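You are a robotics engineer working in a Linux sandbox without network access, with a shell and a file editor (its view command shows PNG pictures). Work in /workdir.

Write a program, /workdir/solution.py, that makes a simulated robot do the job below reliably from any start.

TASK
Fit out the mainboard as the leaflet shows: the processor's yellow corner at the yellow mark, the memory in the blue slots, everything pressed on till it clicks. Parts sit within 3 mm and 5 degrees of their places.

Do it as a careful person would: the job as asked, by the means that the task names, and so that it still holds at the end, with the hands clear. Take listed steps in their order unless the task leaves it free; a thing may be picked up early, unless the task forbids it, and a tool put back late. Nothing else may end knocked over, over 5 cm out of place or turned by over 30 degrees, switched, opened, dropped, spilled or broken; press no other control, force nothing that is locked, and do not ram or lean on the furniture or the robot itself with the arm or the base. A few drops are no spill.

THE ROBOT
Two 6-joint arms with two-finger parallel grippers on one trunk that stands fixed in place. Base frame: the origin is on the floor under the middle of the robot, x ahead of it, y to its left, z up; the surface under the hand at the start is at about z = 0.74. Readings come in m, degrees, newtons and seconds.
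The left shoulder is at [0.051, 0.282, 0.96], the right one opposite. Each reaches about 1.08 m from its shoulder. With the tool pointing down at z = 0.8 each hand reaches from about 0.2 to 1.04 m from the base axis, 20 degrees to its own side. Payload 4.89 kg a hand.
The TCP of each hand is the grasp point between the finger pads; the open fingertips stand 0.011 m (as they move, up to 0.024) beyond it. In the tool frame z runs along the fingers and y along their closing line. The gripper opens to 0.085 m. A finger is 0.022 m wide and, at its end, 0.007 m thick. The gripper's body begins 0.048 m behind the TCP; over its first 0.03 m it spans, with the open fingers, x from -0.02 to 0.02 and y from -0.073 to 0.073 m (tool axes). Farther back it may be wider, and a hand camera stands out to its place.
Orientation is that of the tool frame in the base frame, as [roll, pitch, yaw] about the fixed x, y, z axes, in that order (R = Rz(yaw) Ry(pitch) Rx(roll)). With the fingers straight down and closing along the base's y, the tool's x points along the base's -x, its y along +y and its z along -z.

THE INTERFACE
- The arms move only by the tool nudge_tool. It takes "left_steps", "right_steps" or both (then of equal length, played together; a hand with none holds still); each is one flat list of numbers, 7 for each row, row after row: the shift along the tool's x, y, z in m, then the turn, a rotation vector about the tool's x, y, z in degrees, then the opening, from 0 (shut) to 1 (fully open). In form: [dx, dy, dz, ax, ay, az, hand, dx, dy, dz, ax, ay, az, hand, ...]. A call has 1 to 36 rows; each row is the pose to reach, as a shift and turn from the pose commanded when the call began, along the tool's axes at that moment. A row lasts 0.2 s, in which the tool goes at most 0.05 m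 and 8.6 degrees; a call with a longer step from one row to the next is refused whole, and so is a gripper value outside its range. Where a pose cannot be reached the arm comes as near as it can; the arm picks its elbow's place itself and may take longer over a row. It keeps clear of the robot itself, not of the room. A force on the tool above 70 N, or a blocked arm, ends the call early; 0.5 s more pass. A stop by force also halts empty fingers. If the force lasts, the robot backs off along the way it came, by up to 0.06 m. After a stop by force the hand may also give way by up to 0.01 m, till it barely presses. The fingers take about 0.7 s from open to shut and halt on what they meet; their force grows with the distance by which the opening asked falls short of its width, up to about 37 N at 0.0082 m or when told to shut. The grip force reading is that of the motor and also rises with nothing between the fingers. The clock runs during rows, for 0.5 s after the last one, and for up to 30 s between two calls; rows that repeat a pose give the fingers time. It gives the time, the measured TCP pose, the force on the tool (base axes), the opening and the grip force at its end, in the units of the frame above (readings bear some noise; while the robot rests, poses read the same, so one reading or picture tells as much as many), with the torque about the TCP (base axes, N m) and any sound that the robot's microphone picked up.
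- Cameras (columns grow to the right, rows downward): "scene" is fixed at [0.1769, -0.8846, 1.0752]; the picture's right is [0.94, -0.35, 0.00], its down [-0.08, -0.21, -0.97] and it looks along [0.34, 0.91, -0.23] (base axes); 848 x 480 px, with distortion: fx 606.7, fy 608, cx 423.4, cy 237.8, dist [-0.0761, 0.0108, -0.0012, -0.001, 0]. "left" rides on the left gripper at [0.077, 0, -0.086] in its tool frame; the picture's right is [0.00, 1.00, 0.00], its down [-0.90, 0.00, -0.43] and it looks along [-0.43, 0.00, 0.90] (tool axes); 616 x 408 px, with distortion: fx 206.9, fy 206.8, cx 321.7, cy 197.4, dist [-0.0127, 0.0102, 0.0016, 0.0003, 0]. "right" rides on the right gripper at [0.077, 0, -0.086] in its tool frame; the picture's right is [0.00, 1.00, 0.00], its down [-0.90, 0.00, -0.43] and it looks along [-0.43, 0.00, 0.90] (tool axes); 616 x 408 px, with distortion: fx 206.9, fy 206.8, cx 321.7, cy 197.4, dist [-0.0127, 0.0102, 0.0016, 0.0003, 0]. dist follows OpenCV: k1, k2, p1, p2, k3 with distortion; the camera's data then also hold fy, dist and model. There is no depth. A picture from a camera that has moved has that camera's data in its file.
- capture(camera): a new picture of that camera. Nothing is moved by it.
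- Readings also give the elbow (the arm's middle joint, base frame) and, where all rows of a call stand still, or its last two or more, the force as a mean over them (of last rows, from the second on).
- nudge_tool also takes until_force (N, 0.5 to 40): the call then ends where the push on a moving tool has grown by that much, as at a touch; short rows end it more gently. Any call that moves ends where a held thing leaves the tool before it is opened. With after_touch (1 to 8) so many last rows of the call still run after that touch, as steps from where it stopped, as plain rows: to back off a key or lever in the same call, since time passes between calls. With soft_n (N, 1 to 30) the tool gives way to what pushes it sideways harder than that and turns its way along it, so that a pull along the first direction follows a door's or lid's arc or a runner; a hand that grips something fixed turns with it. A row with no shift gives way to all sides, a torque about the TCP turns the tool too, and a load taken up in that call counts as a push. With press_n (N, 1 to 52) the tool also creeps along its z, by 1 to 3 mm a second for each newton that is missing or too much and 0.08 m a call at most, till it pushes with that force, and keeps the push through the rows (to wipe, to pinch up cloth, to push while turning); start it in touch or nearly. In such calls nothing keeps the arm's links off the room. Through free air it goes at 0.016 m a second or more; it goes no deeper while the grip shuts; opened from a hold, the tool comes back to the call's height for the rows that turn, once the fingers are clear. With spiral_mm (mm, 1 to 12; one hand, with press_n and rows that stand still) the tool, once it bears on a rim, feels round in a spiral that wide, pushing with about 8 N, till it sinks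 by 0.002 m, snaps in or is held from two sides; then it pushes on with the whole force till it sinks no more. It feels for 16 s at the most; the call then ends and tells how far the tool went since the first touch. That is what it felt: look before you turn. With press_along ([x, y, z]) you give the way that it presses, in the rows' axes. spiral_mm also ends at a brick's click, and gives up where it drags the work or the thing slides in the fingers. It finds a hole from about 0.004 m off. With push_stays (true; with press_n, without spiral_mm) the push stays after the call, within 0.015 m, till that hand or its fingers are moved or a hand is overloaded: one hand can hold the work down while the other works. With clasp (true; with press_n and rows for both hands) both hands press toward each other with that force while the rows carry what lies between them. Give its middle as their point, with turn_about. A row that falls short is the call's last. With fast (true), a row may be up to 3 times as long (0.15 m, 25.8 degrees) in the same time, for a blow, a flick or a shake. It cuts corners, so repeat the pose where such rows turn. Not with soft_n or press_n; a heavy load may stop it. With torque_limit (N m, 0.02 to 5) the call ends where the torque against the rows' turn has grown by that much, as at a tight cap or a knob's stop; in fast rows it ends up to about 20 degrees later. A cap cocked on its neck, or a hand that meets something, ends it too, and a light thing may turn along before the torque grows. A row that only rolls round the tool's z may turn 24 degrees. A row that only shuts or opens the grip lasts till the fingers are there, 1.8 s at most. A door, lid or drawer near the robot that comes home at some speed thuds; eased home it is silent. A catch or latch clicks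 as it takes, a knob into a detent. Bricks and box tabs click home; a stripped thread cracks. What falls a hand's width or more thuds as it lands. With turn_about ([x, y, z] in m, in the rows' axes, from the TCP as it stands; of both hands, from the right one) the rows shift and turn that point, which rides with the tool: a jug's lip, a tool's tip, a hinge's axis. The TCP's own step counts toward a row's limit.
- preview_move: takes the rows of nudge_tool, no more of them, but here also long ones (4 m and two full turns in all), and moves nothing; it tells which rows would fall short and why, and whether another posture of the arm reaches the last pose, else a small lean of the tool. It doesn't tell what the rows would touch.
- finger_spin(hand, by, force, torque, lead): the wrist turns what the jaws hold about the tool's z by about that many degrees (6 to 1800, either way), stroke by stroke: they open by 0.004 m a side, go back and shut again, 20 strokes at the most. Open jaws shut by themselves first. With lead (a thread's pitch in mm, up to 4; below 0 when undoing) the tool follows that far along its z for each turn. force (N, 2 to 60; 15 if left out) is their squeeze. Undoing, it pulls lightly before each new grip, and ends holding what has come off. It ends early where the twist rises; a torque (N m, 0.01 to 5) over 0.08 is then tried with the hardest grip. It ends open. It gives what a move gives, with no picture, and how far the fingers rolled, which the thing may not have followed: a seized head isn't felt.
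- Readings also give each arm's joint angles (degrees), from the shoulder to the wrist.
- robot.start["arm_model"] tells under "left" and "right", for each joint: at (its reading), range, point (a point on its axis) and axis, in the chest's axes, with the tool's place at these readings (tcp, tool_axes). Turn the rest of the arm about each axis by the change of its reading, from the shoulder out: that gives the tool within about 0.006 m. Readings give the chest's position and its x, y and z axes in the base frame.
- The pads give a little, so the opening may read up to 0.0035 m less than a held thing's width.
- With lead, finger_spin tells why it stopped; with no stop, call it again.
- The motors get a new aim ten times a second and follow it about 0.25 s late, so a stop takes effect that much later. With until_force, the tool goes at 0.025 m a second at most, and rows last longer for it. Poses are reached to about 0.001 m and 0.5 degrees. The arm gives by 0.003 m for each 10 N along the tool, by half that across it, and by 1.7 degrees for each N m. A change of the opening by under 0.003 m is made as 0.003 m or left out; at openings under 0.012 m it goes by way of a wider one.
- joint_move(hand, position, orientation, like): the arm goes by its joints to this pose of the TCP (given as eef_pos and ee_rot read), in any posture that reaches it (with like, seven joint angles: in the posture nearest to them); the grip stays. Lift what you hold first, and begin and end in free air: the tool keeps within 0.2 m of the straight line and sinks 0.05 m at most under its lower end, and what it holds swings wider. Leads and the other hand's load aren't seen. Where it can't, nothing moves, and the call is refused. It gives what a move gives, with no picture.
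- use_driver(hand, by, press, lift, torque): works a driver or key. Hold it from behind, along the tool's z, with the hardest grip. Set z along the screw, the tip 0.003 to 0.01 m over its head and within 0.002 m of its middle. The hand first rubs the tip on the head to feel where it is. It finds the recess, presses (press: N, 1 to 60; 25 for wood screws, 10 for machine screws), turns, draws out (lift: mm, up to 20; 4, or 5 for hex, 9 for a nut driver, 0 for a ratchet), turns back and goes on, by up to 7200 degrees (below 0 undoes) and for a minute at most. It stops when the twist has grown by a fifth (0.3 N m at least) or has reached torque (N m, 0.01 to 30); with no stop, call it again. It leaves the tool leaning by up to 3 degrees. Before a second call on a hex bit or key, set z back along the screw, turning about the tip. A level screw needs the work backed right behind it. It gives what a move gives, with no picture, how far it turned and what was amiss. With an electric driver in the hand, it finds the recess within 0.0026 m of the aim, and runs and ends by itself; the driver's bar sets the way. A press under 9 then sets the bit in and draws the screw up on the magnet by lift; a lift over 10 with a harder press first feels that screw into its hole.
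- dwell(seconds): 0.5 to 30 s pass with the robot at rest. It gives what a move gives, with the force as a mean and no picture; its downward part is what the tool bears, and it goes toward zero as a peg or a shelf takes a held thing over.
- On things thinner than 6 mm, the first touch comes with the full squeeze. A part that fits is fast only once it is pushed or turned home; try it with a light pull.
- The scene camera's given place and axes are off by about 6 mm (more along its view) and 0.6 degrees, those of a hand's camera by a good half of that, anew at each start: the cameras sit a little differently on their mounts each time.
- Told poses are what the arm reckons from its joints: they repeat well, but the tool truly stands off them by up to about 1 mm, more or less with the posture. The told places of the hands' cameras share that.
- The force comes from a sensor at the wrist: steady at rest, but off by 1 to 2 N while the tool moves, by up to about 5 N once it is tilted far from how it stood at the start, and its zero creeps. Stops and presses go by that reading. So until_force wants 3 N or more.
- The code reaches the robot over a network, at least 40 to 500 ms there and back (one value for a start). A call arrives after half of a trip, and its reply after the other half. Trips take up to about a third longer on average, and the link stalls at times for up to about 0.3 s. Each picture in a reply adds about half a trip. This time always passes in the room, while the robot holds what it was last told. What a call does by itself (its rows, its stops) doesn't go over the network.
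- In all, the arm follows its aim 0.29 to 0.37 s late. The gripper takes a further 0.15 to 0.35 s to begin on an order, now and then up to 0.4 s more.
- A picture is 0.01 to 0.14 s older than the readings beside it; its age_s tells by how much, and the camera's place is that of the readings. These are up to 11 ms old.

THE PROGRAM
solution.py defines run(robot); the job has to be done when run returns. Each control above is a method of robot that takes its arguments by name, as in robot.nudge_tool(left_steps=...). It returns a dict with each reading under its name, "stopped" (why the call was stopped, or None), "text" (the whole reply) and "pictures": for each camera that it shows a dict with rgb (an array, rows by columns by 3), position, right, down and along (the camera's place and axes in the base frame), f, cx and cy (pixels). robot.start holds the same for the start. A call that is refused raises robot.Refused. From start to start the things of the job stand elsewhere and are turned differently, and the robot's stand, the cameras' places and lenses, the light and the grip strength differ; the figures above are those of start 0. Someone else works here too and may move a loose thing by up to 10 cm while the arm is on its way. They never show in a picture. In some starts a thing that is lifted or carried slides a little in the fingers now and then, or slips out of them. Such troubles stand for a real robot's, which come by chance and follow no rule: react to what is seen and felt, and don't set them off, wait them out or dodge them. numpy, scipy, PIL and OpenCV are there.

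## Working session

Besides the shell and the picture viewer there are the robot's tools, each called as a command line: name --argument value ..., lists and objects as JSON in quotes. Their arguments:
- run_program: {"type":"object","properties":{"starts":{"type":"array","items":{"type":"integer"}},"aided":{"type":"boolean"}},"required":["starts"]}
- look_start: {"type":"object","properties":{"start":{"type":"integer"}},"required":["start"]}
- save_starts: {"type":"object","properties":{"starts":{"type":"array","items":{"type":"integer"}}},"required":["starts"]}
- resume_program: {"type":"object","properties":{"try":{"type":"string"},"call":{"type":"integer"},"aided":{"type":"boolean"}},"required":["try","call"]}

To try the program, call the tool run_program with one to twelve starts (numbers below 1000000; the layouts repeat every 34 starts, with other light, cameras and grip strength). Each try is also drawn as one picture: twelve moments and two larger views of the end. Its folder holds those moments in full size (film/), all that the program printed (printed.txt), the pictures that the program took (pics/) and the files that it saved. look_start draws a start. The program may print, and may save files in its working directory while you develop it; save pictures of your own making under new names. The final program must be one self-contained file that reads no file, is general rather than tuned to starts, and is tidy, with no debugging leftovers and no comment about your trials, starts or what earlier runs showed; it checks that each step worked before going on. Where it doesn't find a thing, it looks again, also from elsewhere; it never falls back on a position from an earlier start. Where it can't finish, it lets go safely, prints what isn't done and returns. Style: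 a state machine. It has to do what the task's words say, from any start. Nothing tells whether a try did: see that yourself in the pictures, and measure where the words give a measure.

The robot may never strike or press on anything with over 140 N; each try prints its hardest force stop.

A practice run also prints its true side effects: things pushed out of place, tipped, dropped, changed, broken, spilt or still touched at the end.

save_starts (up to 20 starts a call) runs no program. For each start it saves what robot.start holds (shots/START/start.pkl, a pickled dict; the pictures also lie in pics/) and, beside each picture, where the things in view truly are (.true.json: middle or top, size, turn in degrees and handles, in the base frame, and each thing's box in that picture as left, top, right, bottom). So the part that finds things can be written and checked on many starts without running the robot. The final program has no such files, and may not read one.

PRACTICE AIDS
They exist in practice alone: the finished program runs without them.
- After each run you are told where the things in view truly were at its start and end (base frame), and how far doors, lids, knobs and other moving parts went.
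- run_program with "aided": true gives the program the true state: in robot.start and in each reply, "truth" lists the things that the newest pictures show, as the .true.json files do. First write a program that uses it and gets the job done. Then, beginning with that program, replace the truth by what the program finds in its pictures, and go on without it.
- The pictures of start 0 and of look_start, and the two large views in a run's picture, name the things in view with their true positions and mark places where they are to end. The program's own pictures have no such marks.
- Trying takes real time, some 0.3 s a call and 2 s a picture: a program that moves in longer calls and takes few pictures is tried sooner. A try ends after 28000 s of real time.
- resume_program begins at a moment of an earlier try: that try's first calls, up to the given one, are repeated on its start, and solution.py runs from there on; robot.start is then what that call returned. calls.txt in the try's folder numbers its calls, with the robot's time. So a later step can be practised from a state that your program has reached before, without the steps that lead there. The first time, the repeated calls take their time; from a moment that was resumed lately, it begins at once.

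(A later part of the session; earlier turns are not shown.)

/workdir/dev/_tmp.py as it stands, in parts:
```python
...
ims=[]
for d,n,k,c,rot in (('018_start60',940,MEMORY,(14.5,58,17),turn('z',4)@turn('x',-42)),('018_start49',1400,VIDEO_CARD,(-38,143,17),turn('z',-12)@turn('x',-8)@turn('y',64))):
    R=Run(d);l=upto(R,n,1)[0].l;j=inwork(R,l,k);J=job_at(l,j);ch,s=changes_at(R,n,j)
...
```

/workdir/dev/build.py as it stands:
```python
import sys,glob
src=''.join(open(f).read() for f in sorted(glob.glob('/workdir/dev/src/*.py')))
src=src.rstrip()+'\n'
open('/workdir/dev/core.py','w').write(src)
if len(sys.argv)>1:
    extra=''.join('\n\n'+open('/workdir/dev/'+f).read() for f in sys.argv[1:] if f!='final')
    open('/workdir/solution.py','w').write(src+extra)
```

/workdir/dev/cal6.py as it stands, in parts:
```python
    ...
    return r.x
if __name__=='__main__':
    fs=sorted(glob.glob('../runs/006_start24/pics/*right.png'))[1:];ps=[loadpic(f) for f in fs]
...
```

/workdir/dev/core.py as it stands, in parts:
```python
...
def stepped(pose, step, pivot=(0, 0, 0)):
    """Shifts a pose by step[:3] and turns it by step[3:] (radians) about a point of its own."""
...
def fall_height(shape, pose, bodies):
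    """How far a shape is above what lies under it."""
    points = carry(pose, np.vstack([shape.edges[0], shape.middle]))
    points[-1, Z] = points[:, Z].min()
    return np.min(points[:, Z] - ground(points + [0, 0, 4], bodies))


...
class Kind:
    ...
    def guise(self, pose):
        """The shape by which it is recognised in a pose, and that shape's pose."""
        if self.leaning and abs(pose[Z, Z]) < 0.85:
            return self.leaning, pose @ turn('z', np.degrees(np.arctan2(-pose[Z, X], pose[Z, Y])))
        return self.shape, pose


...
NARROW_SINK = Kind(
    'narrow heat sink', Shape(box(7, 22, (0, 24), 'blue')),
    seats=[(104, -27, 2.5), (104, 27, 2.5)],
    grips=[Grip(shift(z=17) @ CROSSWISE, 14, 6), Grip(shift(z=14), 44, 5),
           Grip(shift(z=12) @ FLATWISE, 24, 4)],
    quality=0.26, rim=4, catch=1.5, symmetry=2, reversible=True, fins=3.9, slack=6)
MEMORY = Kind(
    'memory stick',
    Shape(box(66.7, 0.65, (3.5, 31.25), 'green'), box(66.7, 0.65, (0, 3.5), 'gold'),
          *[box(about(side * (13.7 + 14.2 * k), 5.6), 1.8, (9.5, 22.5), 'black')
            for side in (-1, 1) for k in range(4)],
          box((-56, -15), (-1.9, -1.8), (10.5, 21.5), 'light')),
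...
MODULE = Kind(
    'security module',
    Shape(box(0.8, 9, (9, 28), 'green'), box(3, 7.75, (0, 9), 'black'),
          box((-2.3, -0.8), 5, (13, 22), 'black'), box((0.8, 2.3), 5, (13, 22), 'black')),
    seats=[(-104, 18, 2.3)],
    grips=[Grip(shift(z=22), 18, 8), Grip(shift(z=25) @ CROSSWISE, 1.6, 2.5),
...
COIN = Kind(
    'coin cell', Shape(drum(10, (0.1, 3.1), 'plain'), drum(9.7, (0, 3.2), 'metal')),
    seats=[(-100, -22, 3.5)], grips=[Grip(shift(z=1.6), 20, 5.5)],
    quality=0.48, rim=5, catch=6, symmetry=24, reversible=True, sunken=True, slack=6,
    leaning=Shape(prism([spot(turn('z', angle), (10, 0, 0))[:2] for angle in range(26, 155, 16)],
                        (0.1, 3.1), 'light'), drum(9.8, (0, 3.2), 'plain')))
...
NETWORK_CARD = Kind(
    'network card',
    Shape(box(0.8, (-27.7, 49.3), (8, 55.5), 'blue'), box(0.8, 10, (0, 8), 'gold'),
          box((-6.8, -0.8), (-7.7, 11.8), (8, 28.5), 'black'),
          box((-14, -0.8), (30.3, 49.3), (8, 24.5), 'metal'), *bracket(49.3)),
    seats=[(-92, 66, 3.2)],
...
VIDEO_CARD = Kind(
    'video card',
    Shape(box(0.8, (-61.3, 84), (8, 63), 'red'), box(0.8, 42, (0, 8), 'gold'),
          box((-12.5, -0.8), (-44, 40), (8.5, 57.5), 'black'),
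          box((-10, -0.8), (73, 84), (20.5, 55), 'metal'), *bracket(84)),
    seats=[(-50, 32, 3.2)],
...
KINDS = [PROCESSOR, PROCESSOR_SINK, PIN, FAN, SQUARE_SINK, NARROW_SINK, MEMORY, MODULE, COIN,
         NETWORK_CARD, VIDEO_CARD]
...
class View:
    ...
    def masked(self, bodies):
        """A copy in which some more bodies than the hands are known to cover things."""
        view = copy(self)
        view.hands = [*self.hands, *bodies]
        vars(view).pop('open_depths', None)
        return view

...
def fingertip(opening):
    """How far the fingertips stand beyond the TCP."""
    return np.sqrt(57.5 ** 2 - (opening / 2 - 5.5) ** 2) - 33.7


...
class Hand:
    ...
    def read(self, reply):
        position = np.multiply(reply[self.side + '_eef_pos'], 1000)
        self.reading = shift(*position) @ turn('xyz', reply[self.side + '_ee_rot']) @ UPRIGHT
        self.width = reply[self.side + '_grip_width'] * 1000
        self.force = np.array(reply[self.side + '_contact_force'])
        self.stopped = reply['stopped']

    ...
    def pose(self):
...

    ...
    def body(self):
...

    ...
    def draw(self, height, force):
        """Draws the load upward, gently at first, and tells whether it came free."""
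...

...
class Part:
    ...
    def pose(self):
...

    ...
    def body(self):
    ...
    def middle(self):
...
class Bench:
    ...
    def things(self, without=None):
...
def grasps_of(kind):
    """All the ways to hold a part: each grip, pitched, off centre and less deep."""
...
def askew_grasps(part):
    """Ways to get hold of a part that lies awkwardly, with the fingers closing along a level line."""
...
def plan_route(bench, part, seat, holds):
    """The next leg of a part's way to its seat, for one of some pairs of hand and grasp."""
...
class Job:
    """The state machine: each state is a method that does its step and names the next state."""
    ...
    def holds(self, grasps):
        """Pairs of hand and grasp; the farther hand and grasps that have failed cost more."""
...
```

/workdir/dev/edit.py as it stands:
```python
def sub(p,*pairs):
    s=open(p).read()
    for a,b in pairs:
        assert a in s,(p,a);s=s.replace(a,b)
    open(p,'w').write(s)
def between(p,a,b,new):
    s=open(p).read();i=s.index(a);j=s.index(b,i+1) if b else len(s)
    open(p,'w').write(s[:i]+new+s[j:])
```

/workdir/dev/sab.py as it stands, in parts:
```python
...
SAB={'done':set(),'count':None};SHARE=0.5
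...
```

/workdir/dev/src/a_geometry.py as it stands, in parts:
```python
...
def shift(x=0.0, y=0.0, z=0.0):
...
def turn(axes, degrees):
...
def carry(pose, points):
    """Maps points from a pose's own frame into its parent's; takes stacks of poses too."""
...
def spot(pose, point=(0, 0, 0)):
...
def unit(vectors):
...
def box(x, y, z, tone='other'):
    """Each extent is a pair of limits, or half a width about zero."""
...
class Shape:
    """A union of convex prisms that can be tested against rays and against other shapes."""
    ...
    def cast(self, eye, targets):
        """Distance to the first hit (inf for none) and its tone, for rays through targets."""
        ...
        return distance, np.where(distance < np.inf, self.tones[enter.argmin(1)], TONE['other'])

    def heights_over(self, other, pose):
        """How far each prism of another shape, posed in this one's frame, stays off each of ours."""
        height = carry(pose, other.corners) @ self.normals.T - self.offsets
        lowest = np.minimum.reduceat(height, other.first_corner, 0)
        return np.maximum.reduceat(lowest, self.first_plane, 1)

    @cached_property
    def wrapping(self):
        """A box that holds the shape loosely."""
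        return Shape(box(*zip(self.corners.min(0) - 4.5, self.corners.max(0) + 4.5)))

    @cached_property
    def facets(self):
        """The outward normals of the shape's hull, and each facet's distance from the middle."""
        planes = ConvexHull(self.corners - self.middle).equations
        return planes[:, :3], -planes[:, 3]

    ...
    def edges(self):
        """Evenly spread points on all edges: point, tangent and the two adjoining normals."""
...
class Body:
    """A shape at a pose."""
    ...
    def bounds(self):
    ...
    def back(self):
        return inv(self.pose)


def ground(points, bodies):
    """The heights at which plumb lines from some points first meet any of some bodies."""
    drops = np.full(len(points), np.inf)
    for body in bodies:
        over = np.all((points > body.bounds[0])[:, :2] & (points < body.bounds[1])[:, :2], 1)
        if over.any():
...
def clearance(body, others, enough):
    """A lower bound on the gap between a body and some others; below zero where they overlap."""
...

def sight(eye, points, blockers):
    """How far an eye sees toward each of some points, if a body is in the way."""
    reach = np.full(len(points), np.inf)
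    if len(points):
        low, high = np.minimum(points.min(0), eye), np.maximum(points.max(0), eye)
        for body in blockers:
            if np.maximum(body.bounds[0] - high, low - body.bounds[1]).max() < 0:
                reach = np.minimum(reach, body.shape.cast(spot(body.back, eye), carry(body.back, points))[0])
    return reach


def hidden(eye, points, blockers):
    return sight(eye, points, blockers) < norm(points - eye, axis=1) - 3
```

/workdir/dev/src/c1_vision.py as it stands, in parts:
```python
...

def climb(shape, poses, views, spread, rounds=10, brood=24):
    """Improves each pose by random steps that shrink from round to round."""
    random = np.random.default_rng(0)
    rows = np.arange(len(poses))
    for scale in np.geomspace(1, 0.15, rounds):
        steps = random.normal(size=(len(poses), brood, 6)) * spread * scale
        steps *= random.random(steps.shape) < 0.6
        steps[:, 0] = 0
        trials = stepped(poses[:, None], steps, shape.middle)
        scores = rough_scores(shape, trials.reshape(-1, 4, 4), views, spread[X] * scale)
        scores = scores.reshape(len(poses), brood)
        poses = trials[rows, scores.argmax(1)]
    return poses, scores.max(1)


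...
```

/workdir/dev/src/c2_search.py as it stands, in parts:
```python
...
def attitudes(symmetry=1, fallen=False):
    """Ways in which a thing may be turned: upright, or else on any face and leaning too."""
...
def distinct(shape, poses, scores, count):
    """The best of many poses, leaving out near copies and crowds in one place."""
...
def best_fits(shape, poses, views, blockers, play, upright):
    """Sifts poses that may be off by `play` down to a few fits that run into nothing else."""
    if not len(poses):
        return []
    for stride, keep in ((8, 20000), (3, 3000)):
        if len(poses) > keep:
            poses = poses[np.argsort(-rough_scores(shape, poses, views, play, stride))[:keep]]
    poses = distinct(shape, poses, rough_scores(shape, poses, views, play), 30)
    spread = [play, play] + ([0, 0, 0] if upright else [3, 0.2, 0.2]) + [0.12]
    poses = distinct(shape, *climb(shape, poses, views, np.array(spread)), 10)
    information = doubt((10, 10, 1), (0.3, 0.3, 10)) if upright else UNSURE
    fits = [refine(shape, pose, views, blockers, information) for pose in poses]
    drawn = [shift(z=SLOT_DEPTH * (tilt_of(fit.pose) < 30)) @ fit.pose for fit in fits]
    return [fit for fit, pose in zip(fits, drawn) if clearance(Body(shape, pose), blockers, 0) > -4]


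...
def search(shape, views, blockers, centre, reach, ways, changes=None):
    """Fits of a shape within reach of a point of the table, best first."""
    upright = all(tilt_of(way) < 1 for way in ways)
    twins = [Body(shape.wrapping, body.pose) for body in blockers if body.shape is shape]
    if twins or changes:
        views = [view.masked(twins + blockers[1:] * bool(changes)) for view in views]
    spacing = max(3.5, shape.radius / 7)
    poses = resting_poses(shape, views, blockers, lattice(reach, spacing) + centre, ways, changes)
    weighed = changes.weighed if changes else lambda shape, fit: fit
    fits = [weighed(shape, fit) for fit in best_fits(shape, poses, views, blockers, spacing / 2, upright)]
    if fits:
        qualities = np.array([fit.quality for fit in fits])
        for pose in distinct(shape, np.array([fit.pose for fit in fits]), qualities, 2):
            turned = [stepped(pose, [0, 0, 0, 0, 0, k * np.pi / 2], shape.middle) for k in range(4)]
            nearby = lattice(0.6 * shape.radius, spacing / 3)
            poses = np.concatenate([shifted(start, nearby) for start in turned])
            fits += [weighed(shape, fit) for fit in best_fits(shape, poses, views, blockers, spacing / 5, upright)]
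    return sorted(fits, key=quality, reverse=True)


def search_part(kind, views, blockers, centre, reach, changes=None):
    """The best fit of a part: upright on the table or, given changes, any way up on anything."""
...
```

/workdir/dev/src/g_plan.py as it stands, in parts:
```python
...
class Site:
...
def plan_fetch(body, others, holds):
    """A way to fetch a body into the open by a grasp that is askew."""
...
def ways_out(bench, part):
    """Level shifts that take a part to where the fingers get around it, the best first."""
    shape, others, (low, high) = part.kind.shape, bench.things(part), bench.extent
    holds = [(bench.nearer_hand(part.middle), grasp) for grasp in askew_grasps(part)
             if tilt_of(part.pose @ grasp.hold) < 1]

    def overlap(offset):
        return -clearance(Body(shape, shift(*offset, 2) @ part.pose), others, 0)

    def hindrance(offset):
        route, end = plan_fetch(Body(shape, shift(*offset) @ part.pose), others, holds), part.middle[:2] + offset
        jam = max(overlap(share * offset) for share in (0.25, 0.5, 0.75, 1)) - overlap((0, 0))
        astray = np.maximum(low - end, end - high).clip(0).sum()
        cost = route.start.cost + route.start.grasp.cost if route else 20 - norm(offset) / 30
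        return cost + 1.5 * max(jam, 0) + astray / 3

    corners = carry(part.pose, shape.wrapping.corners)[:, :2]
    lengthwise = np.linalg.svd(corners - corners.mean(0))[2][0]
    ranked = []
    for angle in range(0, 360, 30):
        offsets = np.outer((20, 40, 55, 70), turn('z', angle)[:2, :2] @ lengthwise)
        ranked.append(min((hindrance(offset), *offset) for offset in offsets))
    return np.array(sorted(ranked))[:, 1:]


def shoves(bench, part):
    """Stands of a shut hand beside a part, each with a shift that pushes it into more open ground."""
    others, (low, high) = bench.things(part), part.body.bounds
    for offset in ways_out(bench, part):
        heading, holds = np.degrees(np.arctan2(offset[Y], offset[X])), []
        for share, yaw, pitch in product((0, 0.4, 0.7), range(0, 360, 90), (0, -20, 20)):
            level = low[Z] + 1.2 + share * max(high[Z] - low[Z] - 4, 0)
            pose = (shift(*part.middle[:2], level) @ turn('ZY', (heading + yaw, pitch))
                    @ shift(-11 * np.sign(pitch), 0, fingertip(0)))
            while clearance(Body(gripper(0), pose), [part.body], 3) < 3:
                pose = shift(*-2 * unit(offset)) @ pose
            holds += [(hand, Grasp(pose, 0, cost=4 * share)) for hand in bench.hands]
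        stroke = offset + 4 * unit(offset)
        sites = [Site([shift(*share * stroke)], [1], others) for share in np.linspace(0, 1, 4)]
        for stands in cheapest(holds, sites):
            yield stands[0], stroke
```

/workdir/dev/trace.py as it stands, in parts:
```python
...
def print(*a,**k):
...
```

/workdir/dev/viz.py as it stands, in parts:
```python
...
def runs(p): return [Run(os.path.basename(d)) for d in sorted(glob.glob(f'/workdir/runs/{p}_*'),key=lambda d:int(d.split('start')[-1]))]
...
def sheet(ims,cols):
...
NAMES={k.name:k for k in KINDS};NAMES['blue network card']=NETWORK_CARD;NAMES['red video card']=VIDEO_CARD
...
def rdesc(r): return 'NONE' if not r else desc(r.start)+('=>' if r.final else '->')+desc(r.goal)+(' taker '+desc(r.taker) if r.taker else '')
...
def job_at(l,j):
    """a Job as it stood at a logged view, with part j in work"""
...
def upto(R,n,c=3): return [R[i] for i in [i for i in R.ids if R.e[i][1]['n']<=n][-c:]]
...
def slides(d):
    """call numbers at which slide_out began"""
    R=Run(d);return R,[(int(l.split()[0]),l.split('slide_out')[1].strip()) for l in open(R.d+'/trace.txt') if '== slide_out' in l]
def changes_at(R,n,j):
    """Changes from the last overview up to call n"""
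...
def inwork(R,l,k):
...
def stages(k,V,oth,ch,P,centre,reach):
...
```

View /tmp/m.png

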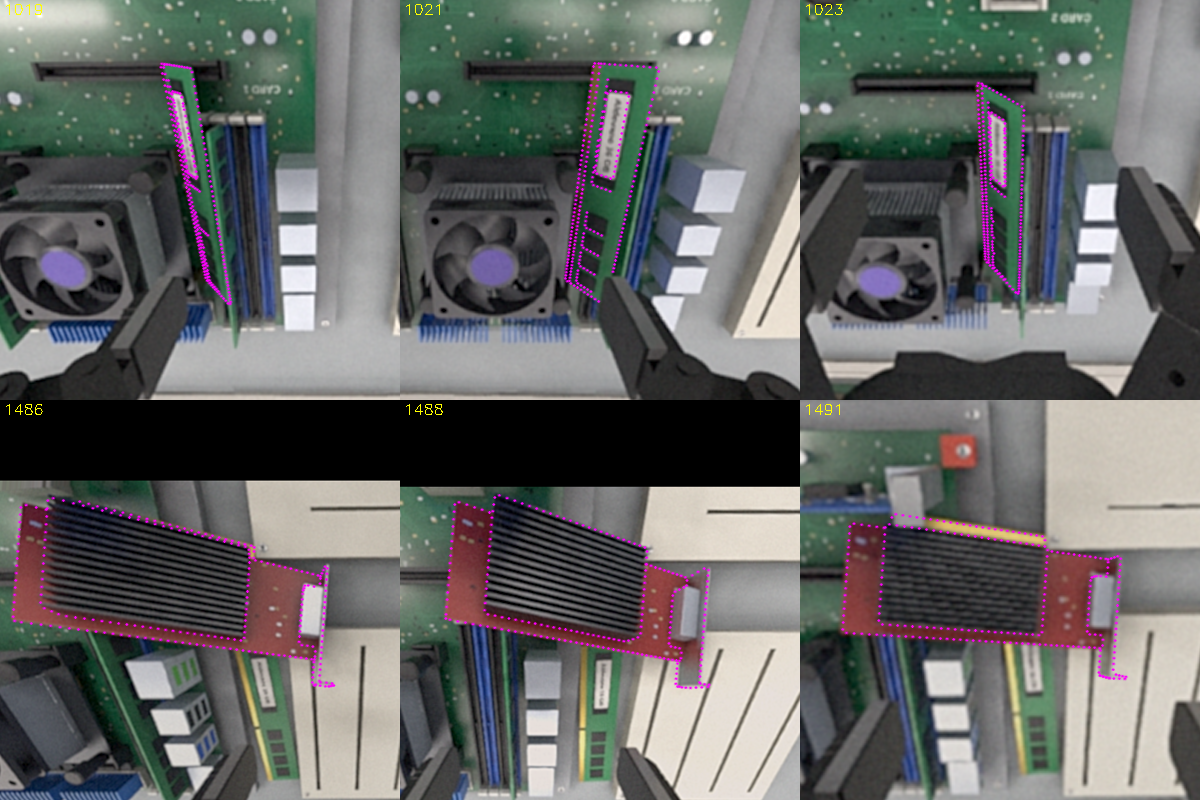

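```bash
cd /workdir/dev; python3 - <<'EOF'
from edit import *
sub('src/a_geometry.py',
('''        return inv(self.pose)

''','''        return inv(self.pose)

    def dent_by(self, other):
        """How deep another body's edges reach into this one."""
        shape, points = self.shape, carry(self.back @ other.pose, other.shape.edges[0])
        return -np.maximum.reduceat(points @ shape.normals.T - shape.offsets, shape.first_plane, 1).min()

'''),
('''def sight(''','''def overlap(body, others):
    """How deep a body and any of some others run into each other."""
    near = [other for other in others if clearance(body, [other], 0) < 0]
    return max([0, *(max(body.dent_by(other), other.dent_by(body)) for other in near)])


def sight('''))
sub('src/c1_vision.py',
('''    """Improves each pose by random steps that shrink from round to round."""''','''    """Improves each pose by random shifts, and turns about its own axes, that shrink round by round."""'''),
('rounds=10, brood=24','rounds=14, brood=24'),
('''        steps[:, 0] = 0
''','''        steps[:, 0], steps[:, 1:, 3:] = 0, steps[:, 1:, 3:] @ poses[:, :3, :3].transpose(0, 2, 1)
'''))
sub('src/c2_search.py',
('''    spread = [play, play] + ([0, 0, 0] if upright else [3, 0.2, 0.2]) + [0.12]
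    poses = distinct(shape, *climb(shape, poses, views, np.array(spread)), 10)
''','''    levers = np.sqrt(shape.radius ** 2 - (np.ptp(shape.corners, axis=0) / 2) ** 2 + 1)
    spread = np.r_[play, play, 3, np.minimum(6 / levers, 0.22)] * ((1, 1, 0, 0, 0, 1) if upright else 1)
    poses = distinct(shape, *climb(shape, poses, views, spread), 12)
'''),
('if clearance(Body(shape, pose), blockers, 0) > -4]','if overlap(Body(shape, pose), blockers) < 3.5]'))
sub('src/g_plan.py',
('''    def overlap(offset):
        return -clearance(Body(shape, shift(*offset, 2) @ part.pose), others, 0)

''','''    def moved(offset):
        return Body(shape, shift(*offset) @ part.pose)

'''),
('''        route, end = plan_fetch(Body(shape, shift(*offset) @ part.pose), others, holds), part.middle[:2] + offset
        jam = max(overlap(share * offset) for share in (0.25, 0.5, 0.75, 1)) - overlap((0, 0))
''','''        route, end = plan_fetch(moved(offset), others, holds), part.middle[:2] + offset
        start, *way = (overlap(moved(share * offset), others) for share in np.linspace(0, 1, 6))
'''),
('1.5 * max(jam, 0)','2 * max(max(way) - start, 0)'),
('''        for share, yaw, pitch in product((0, 0.4, 0.7), range(0, 360, 90), (0, -20, 20)):
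''','''        for share, aside, yaw, pitch in product((0, 0.4, 0.7), (0, -5, 5), range(0, 360, 90), (0, -20, 20)):
'''),
('''            pose = (shift(*part.middle[:2], level) @ turn('ZY', (heading + yaw, pitch))
                    @ shift(-11 * np.sign(pitch), 0, fingertip(0)))
''','''            pose = (shift(*part.middle[:2], level) @ turn('z', heading) @ shift(y=aside)
                    @ turn('ZY', (yaw, pitch)) @ shift(-11 * np.sign(pitch), 0, fingertip(0)))
'''),
('cost=4 * share)','cost=4 * share + abs(aside) / 4)'))
EOF
cat > drops.py <<'EOF'
import sys,re
from viz import *
def episodes():
    for R in runs('017')+runs('018'):
        seen=[]
        lines=open(R.d+'/trace.txt').read().split('\n');k=None;ids=R.ids;N=[R.e[i][1]['n'] for i in ids]
        for a,line in enumerate(lines):
            m=re.match(r' *(\d+) +\d+ == (\w+) (.*)',line)
            if m and m[3] in NAMES: k=NAMES[m[3]]
            if '    search ' not in line or k is None: continue
            n=int(line.split()[0]);V=upto(R,n,3);l=V[-1].l
            try: j=inwork(R,l,k)
            except Exception: continue
            at=(spot(V[0].l['hands'][0][0])+spot(V[1].l['hands'][0][0]))/2-[67,0,85]
            oth=[spot(p,k.shape.middle) for m,(kk,p,h,s) in enumerate(l['parts']) if KINDS[kk] is k and m!=j]
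            T=[np.array(t['centre'])*1e3 for v in V for t in v.l['truth'] or [] if NAMES.get(t['name']) is k]
            T=[c for c in T if all(norm(c-o)>6 for o in oth) and abs(c-at)[:2].max()<25+k.shape.radius]
            if norm(spot(V[0].l['hands'][0][0])-spot(V[1].l['hands'][0][0]))>130: continue
            c=T[0] if T else None;key=(k,(c if T else at))
            if any(kk is k and norm(p-key[1])<12 for kk,p in seen) or (not T and sum(kk is k for kk,p in seen)>3): continue
            seen.append(key);yield R,n,k,j,V,at,c
if __name__=='__main__':
  for e,(R,n,k,j,V,at,c) in enumerate(episodes()):
    if e%2!=int(sys.argv[1]) or R.d.split('/')[-1][:3]=='017': continue
    l=V[-1].l;J=job_at(l,j);ch,_=changes_at(R,n,j);t0=time.time()
    f=search_part(k,V,J.bench.things(J.part),(*at[:2],J.bench.table),30+k.shape.radius,ch)
    d=norm(spot(f.pose,k.shape.middle)-c) if c is not None and f.pose is not None else -1
    flag='' if (0<=d<5 and f.quality>k.quality) or (c is None and f.quality<.6*k.quality) else '<<<'
    print(R.name,n,k.name[:12],'none' if c is None else spot(inv(l['board']),c).round(),'d%.0f q%.2f/%.2f %.0fs'%(d,f.quality,k.quality,time.time()-t0),flag,flush=True)
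    R.c.clear()
EOF
python3 build.py; export OMP_NUM_THREADS=1 OPENBLAS_NUM_THREADS=1; (timeout 560 python3 drops.py 0 >/tmp/d0 2>&1 & timeout 560 python3 drops.py 1 > /tmp/d1 2>&1; wait); sort -n -k1 -k2 /tmp/d0 /tmp/d1
```

```text
35 149 processor he none d-1 q0.12/0.36 3s 
35 204 processor he [ 106. -186.    9.] d2 q0.43/0.36 6s 
35 615 memory stick [50. 55. 22.] d1 q0.30/0.26 6s 
35 635 memory stick none d-1 q0.05/0.26 4s 
35 642 memory stick none d-1 q0.02/0.26 4s 
49 119 processor [-146. -237.   -9.] d2 q0.64/0.33 4s 
49 315 push pin [ -22. -201.   -3.] d2 q0.67/0.36 3s 
49 423 cooler fan [ 182. -138.  -14.] d2 q0.58/0.36 4s 
49 529 narrow heat  [-160.  -13.  -14.] d1 q0.42/0.26 3s 
49 661 memory stick [ 58. 161. -19.] d1 q0.37/0.26 5s 
49 901 memory stick [ 59. 283.  -5.] d1 q0.55/0.26 4s 
49 1236 coin cell none d-1 q0.56/0.48 6s <<<
49 1419 video card [-38. 143.  17.] d1 q0.36/0.24 6s 
49 1434 video card none d-1 q0.00/0.24 3s 
49 1447 video card none d-1 q0.15/0.24 6s <<<
49 1638 video card none d-1 q0.01/0.24 4s 
55 118 processor [-158. -188.  -10.] d2 q0.63/0.33 4s 
55 243 push pin [  70. -164.  -15.] d2 q0.56/0.36 3s 
55 349 push pin [78. 60. 10.] d3 q0.28/0.36 4s <<<
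55 433 push pin [  -3. -280.  -16.] d2 q0.66/0.36 3s 
55 593 push pin [  -8. -161.  -16.] d2 q0.56/0.36 3s 
55 683 cooler fan [ 158. -286.  -14.] d2 q0.63/0.36 3s 
55 842 memory stick [ 61. 151. -14.] d1 q0.49/0.26 5s 
55 1192 memory stick [ 51. 166. -15.] d1 q0.61/0.26 5s 
55 1463 coin cell none d-1 q0.18/0.48 6s 
55 1475 coin cell none d-1 q0.28/0.48 5s 
55 1487 coin cell none d-1 q0.31/0.48 5s <<<
55 1493 coin cell none d-1 q0.21/0.48 5s 
60 115 processor [-150. -233.   -9.] d2 q0.56/0.33 4s 
60 306 push pin [ -38. -404.  -16.] d2 q0.71/0.36 3s 
60 364 push pin [ 7. 86. 10.] d2 q0.40/0.36 4s 
60 377 push pin none d-1 q0.09/0.36 3s 
60 384 push pin none d-1 q0.11/0.36 4s 
60 487 cooler fan [  68. -233.  -14.] d1 q0.56/0.36 3s 
60 724 narrow heat  [-20.  -0.  14.] d3 q0.54/0.26 3s 
60 960 memory stick [15. 58. 17.] d29 q0.08/0.26 6s <<<
60 966 memory stick none d-1 q0.01/0.26 3s 
60 972 memory stick none d-1 q0.03/0.26 4s 
60 979 memory stick none d-1 q0.02/0.26 4s 
60 1541 coin cell none d-1 q0.52/0.48 7s <<<
60 1658 coin cell none d-1 q0.31/0.48 5s <<<
60 1664 coin cell none d-1 q0.33/0.48 6s <<<
60 1677 coin cell none d-1 q0.22/0.48 5s 
61 192 push pin [  81. -254.  -16.] d2 q0.69/0.36 3s 
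61 407 push pin [   9. -158.  -16.] d2 q0.66/0.36 52s 
61 580 narrow heat  none d-1 q0.06/0.26 4s 
61 594 narrow heat  none d-1 q0.00/0.26 1s 
61 1010 memory stick [ 59. 254.  -5.] d0 q0.66/0.26 3s 
66 190 processor he [  56. -183.    0.] d3 q0.62/0.36 4s 
66 352 push pin none d-1 q0.69/0.36 4s <<<
66 839 square heat  none d-1 q0.34/0.26 2s <<<
66 935 narrow heat  none d-1 q0.07/0.26 4s 
66 949 narrow heat  none d-1 q0.00/0.26 1s 
66 1902 memory stick [ -17. -250.  -14.] d2 q0.55/0.26 3s bash:  7906 Killed                     timeout 560 python3 drops.py 1 > /tmp/d1 2>&1
```

```bash
cd /workdir/dev; free -m; ./rg 018_start66 888 960 | cut -c1-130 | head -20; ./py <<'EOF'
import resource
from drops import *
ims=[]
for d,n,k,c,rot in (('018_start60',960,MEMORY,(14.5,58,17),turn('z',4)@turn('x',-42)),):
    R=Run(d);V=upto(R,n,3);l=V[0].l;j=inwork(R,l,k);J=job_at(l,j);ch,s=changes_at(R,n,j)
    P=l['board']@shift(*c)@rot@shift(*-k.shape.middle)
    P=stages(k,V,J.bench.things(J.part),ch,P,spot(l['board'],(-36,56,-19.6)),30+k.shape.radius)
for d,n,k in (('018_start49',1236,COIN),('018_start60',1541,COIN)):
    R=Run(d);V=upto(R,n,3);l=V[0].l;j=inwork(R,l,k);J=job_at(l,j);ch,s=changes_at(R,n,j)
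    at=(spot(V[0].l['hands'][0][0])+spot(V[1].l['hands'][0][0]))/2-[67,0,85]
    f=search_part(k,V,J.bench.things(J.part),(*at[:2],J.bench.table),30+k.shape.radius,ch);print(Bd(J,f.pose),f.quality,fall_height(k.shape,f.pose,J.bench.things(J.part)))
    ims+=[draw(v,[Body(*k.guise(f.pose))],spot(f.pose),35,330) for v in V]
R=Run('018_start66');V=upto(R,895,3);l=V[0].l;j=inwork(R,l,NARROW_SINK);J=job_at(l,j)
ims+=[draw(v,[J.part.body],J.part.middle,80,330) for v in V]
sheet(ims,3);print(resource.getrusage(0).ru_maxrss/1e3)
EOF
```

```text
               total        used        free      shared  buff/cache   available
Mem:            3984         370        3479          13         359        3614
Swap:              0           0           0
888 end [104.0 -27.0 2.5 y-0.0 t0.0] T [-183.5 399.2 -23.3] yaw 103.0 tilt 0.0
888 == choose narrow heat sink
888 == locate narrow heat sink
896 fit_at [-233.8 -160.7 4.4 y124.7 t180.0] q0.11 moved 3.3 0.1
896 end [-231.4 -158.4 4.4 y180.0 t180.0] T [151.6 531.3 -1.2] yaw 103.0 tilt 0.0
896 == search narrow heat sink
928 search nothing
935 search [50.7 73.8 2.0 y-90.2 t10.4] q0.09
941 search [45.6 -74.6 0.9 y-89.8 t7.6] q0.09
949 search nothing
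955 search nothing
955 search [-315.7 -130.6 19.1 y117.0 t74.2] q0.15
true [14.38 58.59 17.28] 41.33677024797126 q 0.36 masked 0.36 weighed 0.34 clear -7.7 promising [ True] novel [0.6]
132744 near 95 rank 107 score 0.235 best 0.303 true 0.327
top30 18 17
climbed 19 16 rank 5 0.23177436251039318 0.2860197374579352 [0.46]
[11.2 157.4 -11.9 y173.5 t105.0] 0.5608709900905028 -2.232731342315674
[-30.8 57.4 22.2 y172.6 t105.4] 0.5173800917684996 12.250547409057617
357.512
```

View /tmp/m.png

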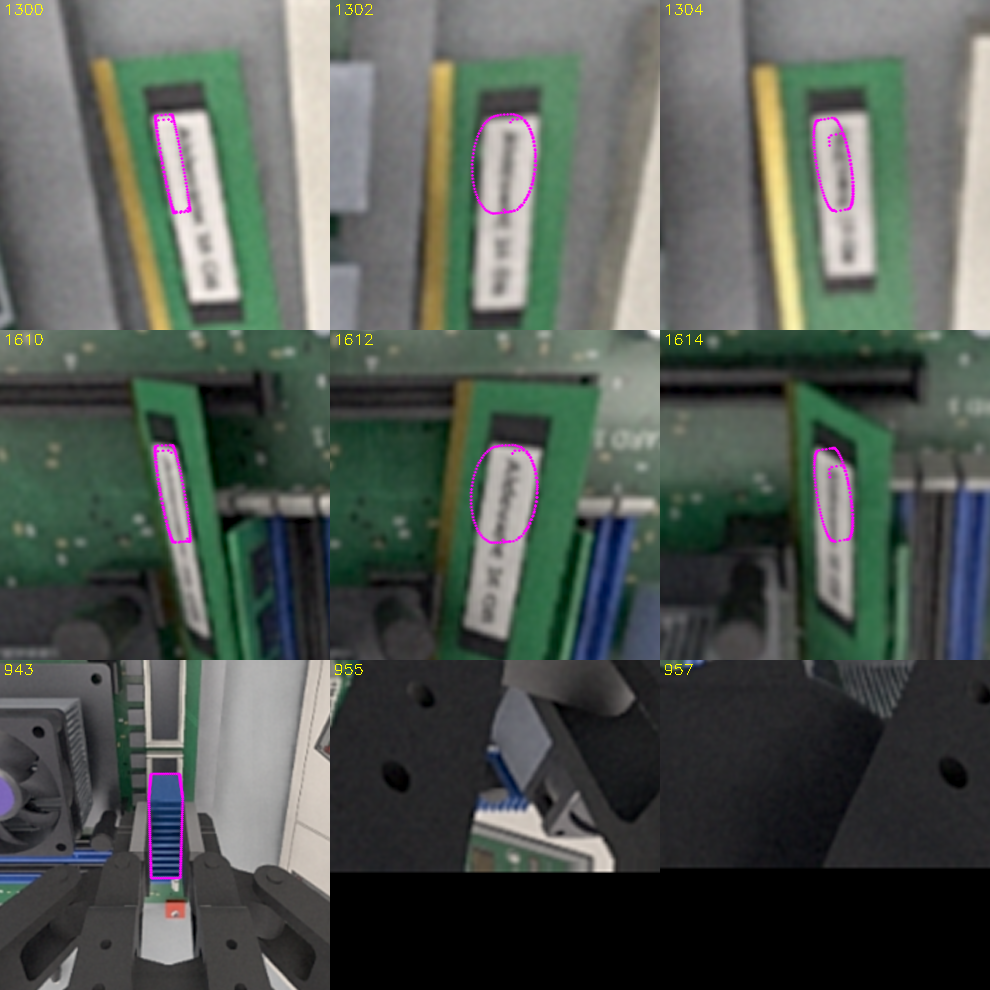

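```bash
cd /workdir/dev; python3 - <<'EOF'
from edit import *
between('src/a_geometry.py','''        """A box that holds the shape loosely."""''','''
    @cached_property
    def facets''','''        """Boxes that hold the shape's prisms loosely."""
        return Shape(*(box(*zip(p.corners.min(0) - 4.5, p.corners.max(0) + 4.5)) for p in self.prisms))
''')
sub('src/c2_search.py',
('views, play), 30)','views, play), 30 if upright else 90)'),
('''    twins = [Body(shape.wrapping, body.pose) for body in blockers if body.shape is shape]
    if twins or changes:
        views = [view.masked(twins + blockers[1:] * bool(changes)) for view in views]
''','''    rivals = [kind.shape for kind in KINDS] if changes else [shape]
    covers = [Body(body.shape.wrapping, body.pose) if body.shape in rivals else body
              for body in blockers[1:] if changes or body.shape in rivals]
    views = [view.masked(covers) for view in views] if covers else views
'''))
sub('src/g_plan.py',('''    corners = carry(part.pose, shape.wrapping.corners)[:, :2]
    lengthwise = np.linalg.svd(corners - corners.mean(0))[2][0]
    ranked = []
''','''    ranked, lengthwise = [], unit(max((part.pose[:2, :3] * np.ptp(shape.corners, axis=0)).T, key=norm))
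'''))
sub('src/a_geometry.py',('''            if np.maximum(body.bounds[0] - high, low - body.bounds[1]).max() < 0:
                reach = np.minimum(reach, body.shape.cast(spot(body.back, eye), carry(body.back, points))[0])
''','''            if np.maximum(body.bounds[0] - high, low - body.bounds[1]).max() < 0:
                middle = spot(body.pose, body.shape.middle) - eye
                near = middle @ middle - (rays @ middle) ** 2 < body.shape.radius ** 2
                if near.any():
                    distance, _ = body.shape.cast(spot(body.back, eye), carry(body.back, points[near]))
                    reach[near] = np.minimum(reach[near], distance)
'''),('''np.maximum(points.max(0), eye)
''','''np.maximum(points.max(0), eye)
        rays = unit(points - eye)
'''))
sub('drops.py',("    for R in runs('017')+runs('018'):\n","    for R in runs(sys.argv[2] if len(sys.argv)>2 else '018'):\n"),("seen.append(key);yield R,n,k,j,V,at,c","seen.append(key);yield R,n,k,j,V,at,c\n            R.c.clear()\n        R.c.clear()"),("n=int(line.split()[0]);V=upto","R.c.clear();n=int(line.split()[0]);V=upto"))
EOF
python3 build.py; export OMP_NUM_THREADS=1 OPENBLAS_NUM_THREADS=1; (timeout 560 python3 drops.py 0 >/tmp/d0 2>&1 & timeout 560 python3 drops.py 1 > /tmp/d1 2>&1; wait); sort -n -k1,1 -k2,2 /tmp/d0 /tmp/d1 | grep -E "<<<|memory|Error"; cat /tmp/d0 /tmp/d1 | wc -l
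```

```text
35 615 memory stick [50. 55. 22.] d1 q0.31/0.26 6s 
35 635 memory stick none d-1 q0.07/0.26 4s 
35 642 memory stick none d-1 q0.03/0.26 4s 
49 661 memory stick [ 58. 161. -19.] d1 q0.36/0.26 5s 
49 901 memory stick [ 59. 283.  -5.] d1 q0.55/0.26 5s 
49 1236 coin cell none d-1 q0.57/0.48 7s <<<
49 1447 video card none d-1 q0.42/0.24 6s <<<
55 349 push pin [78. 60. 10.] d4 q0.29/0.36 5s <<<
55 842 memory stick [ 61. 151. -14.] d1 q0.49/0.26 5s 
55 1192 memory stick [ 51. 166. -15.] d1 q0.62/0.26 5s 
55 1487 coin cell none d-1 q0.33/0.48 6s <<<
55 1493 coin cell none d-1 q0.37/0.48 7s <<<
60 960 memory stick [15. 58. 17.] d7 q0.13/0.26 7s <<<
60 966 memory stick none d-1 q0.02/0.26 4s 
60 972 memory stick none d-1 q0.04/0.26 5s 
60 979 memory stick none d-1 q0.03/0.26 5s 
60 1541 coin cell none d-1 q0.52/0.48 8s <<<
60 1658 coin cell none d-1 q0.33/0.48 6s <<<
61 1010 memory stick [ 59. 254.  -5.] d0 q0.66/0.26 4s 
66 286 push pin none d-1 q0.68/0.36 4s <<<
66 352 push pin none d-1 q0.66/0.36 4s <<<
66 839 square heat  none d-1 q0.35/0.26 2s <<<
66 1818 memory stick [ 61. 359. -19.] d1 q0.70/0.26 3s 
66 1902 memory stick [ -17. -250.  -14.] d2 q0.55/0.26 4s 
64
```

```bash
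cd /workdir/dev; python3 - <<'EOF'
from edit import *
sub('src/c2_search.py',
('''            turned = [stepped(pose, [0, 0, 0, 0, 0, k * np.pi / 2], shape.middle) for k in range(4)]
''','''            spins = [(0, 0, 0), (0, 0, 0.5), (0, 0, -0.5), *pose[:3, 2 * upright:3].T]
            turned = [stepped(pose, np.r_[0, 0, 0, spin] * np.pi, shape.middle) for spin in spins]
'''))
EOF
./py <<'EOF'
ims=[]
for d,n,k in (('018_start60',960,MEMORY),):
    R=Run(d);V=upto(R,n,3);l=V[0].l;j=inwork(R,l,k);J=job_at(l,j);ch,s=changes_at(R,n,j);oth=J.bench.things(J.part)
    for dx in (0,3,6):
        F=search(k.shape,V,oth,spot(l['board'],(-36+dx,56+dx,-19.6)),30+k.shape.radius,attitudes(2,True),ch)
        print([(Bd(J,f.pose),round(f.quality,2)) for f in F[:4]])
    J.part.pose=F[0].pose
    t0=time.time();r=plan_route(J.bench,J.part,J.seat,J.holds(grasps_of(k)));print('   route',rdesc(r),'%.0fs'%(time.time()-t0))
    t0=time.time();r=plan_fetch(J.part.body,oth,J.holds(askew_grasps(J.part)));print('   fetch',rdesc(r),r and spot(r.start.grasp.hold),'%.0fs'%(time.time()-t0))
EOF
```

```text
[('[14.3 58.8 17.7 y2.2 t42.5]', np.float64(0.36)), ('[14.1 59.8 19.6 y-20.0 t139.8]', np.float64(0.18)), ('[1.1 56.7 25.4 y176.1 t39.8]', np.float64(0.08)), ('[82.0 58.9 10.8 y-37.8 t148.5]', np.float64(0.08))]
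[('[14.3 58.8 17.7 y2.2 t42.4]', np.float64(0.37)), ('[14.2 58.8 17.4 y-178.0 t41.4]', np.float64(0.21)), ('[14.1 59.8 19.6 y-20.1 t139.8]', np.float64(0.18)), ('[41.3 58.9 16.8 y-19.9 t145.2]', np.float64(0.1))]
[('[35.2 59.0 29.7 y-169.5 t39.5]', np.float64(0.07)), ('[-0.5 56.5 34.6 y-178.3 t33.5]', np.float64(0.07)), ('[6.2 56.4 34.4 y2.4 t35.0]', np.float64(0.07)), ('[-23.1 54.6 31.7 y0.4 t31.9]', np.float64(0.06))]
   route l(w31 o44 y-8 t51 c5.6+3.4)->l(w31 o43 y-120 t45 c5.4+3.4) taker r(w3 o15 y75 t45 c5.3+0.0) 3s
   fetch l(w3 o25 y16 t0 c0.0+0.3)->- [58.29 11.46 42.34] 0s
```

```bash
cd /workdir/dev; cat > late.py <<'EOF'
# dev only: only the later parts
_sv=Job.survey
def _late(J):
    s=_sv(J);J.todo=[t for t in J.todo if t[0] is COIN]+[t for t in J.todo if t[0] is MEMORY][1:]+[t for t in J.todo if t[0] in (MODULE,NETWORK_CARD,VIDEO_CARD)]
    SAB['done']|={id(p) for p in J.bench.parts if p.kind is COIN};return s
Job.survey=_late;SHARE=0.6;Job.PATIENCE=5
EOF
cat mk; timeout 500 ./mk plain 0 1 2>&1 | tail -5; timeout 300 ./mk drop 0 1 2>&1 | tail -8;  python3 build.py harness.py trace.py sab.py late.py
```

```text
#!/bin/bash
# mk mode first last
cd /workdir/dev; python3 build.py; export OMP_NUM_THREADS=1 OPENBLAS_NUM_THREADS=1; m=$(( ($2+$3)/2 ))
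timeout 560 python3 mock.py $1 $2 $m > /tmp/a.txt 2>&1 & timeout 560 python3 mock.py $1 $m $3 > /tmp/b.txt 2>&1; wait
cat /tmp/a.txt /tmp/b.txt | sed -E 's/[a-z ]+, PICK: the fingers cannot get at it;//g; s/ +/ /g; s/heat sink//g' | cut -c1-${4:-230} | head -${5:-25}
```

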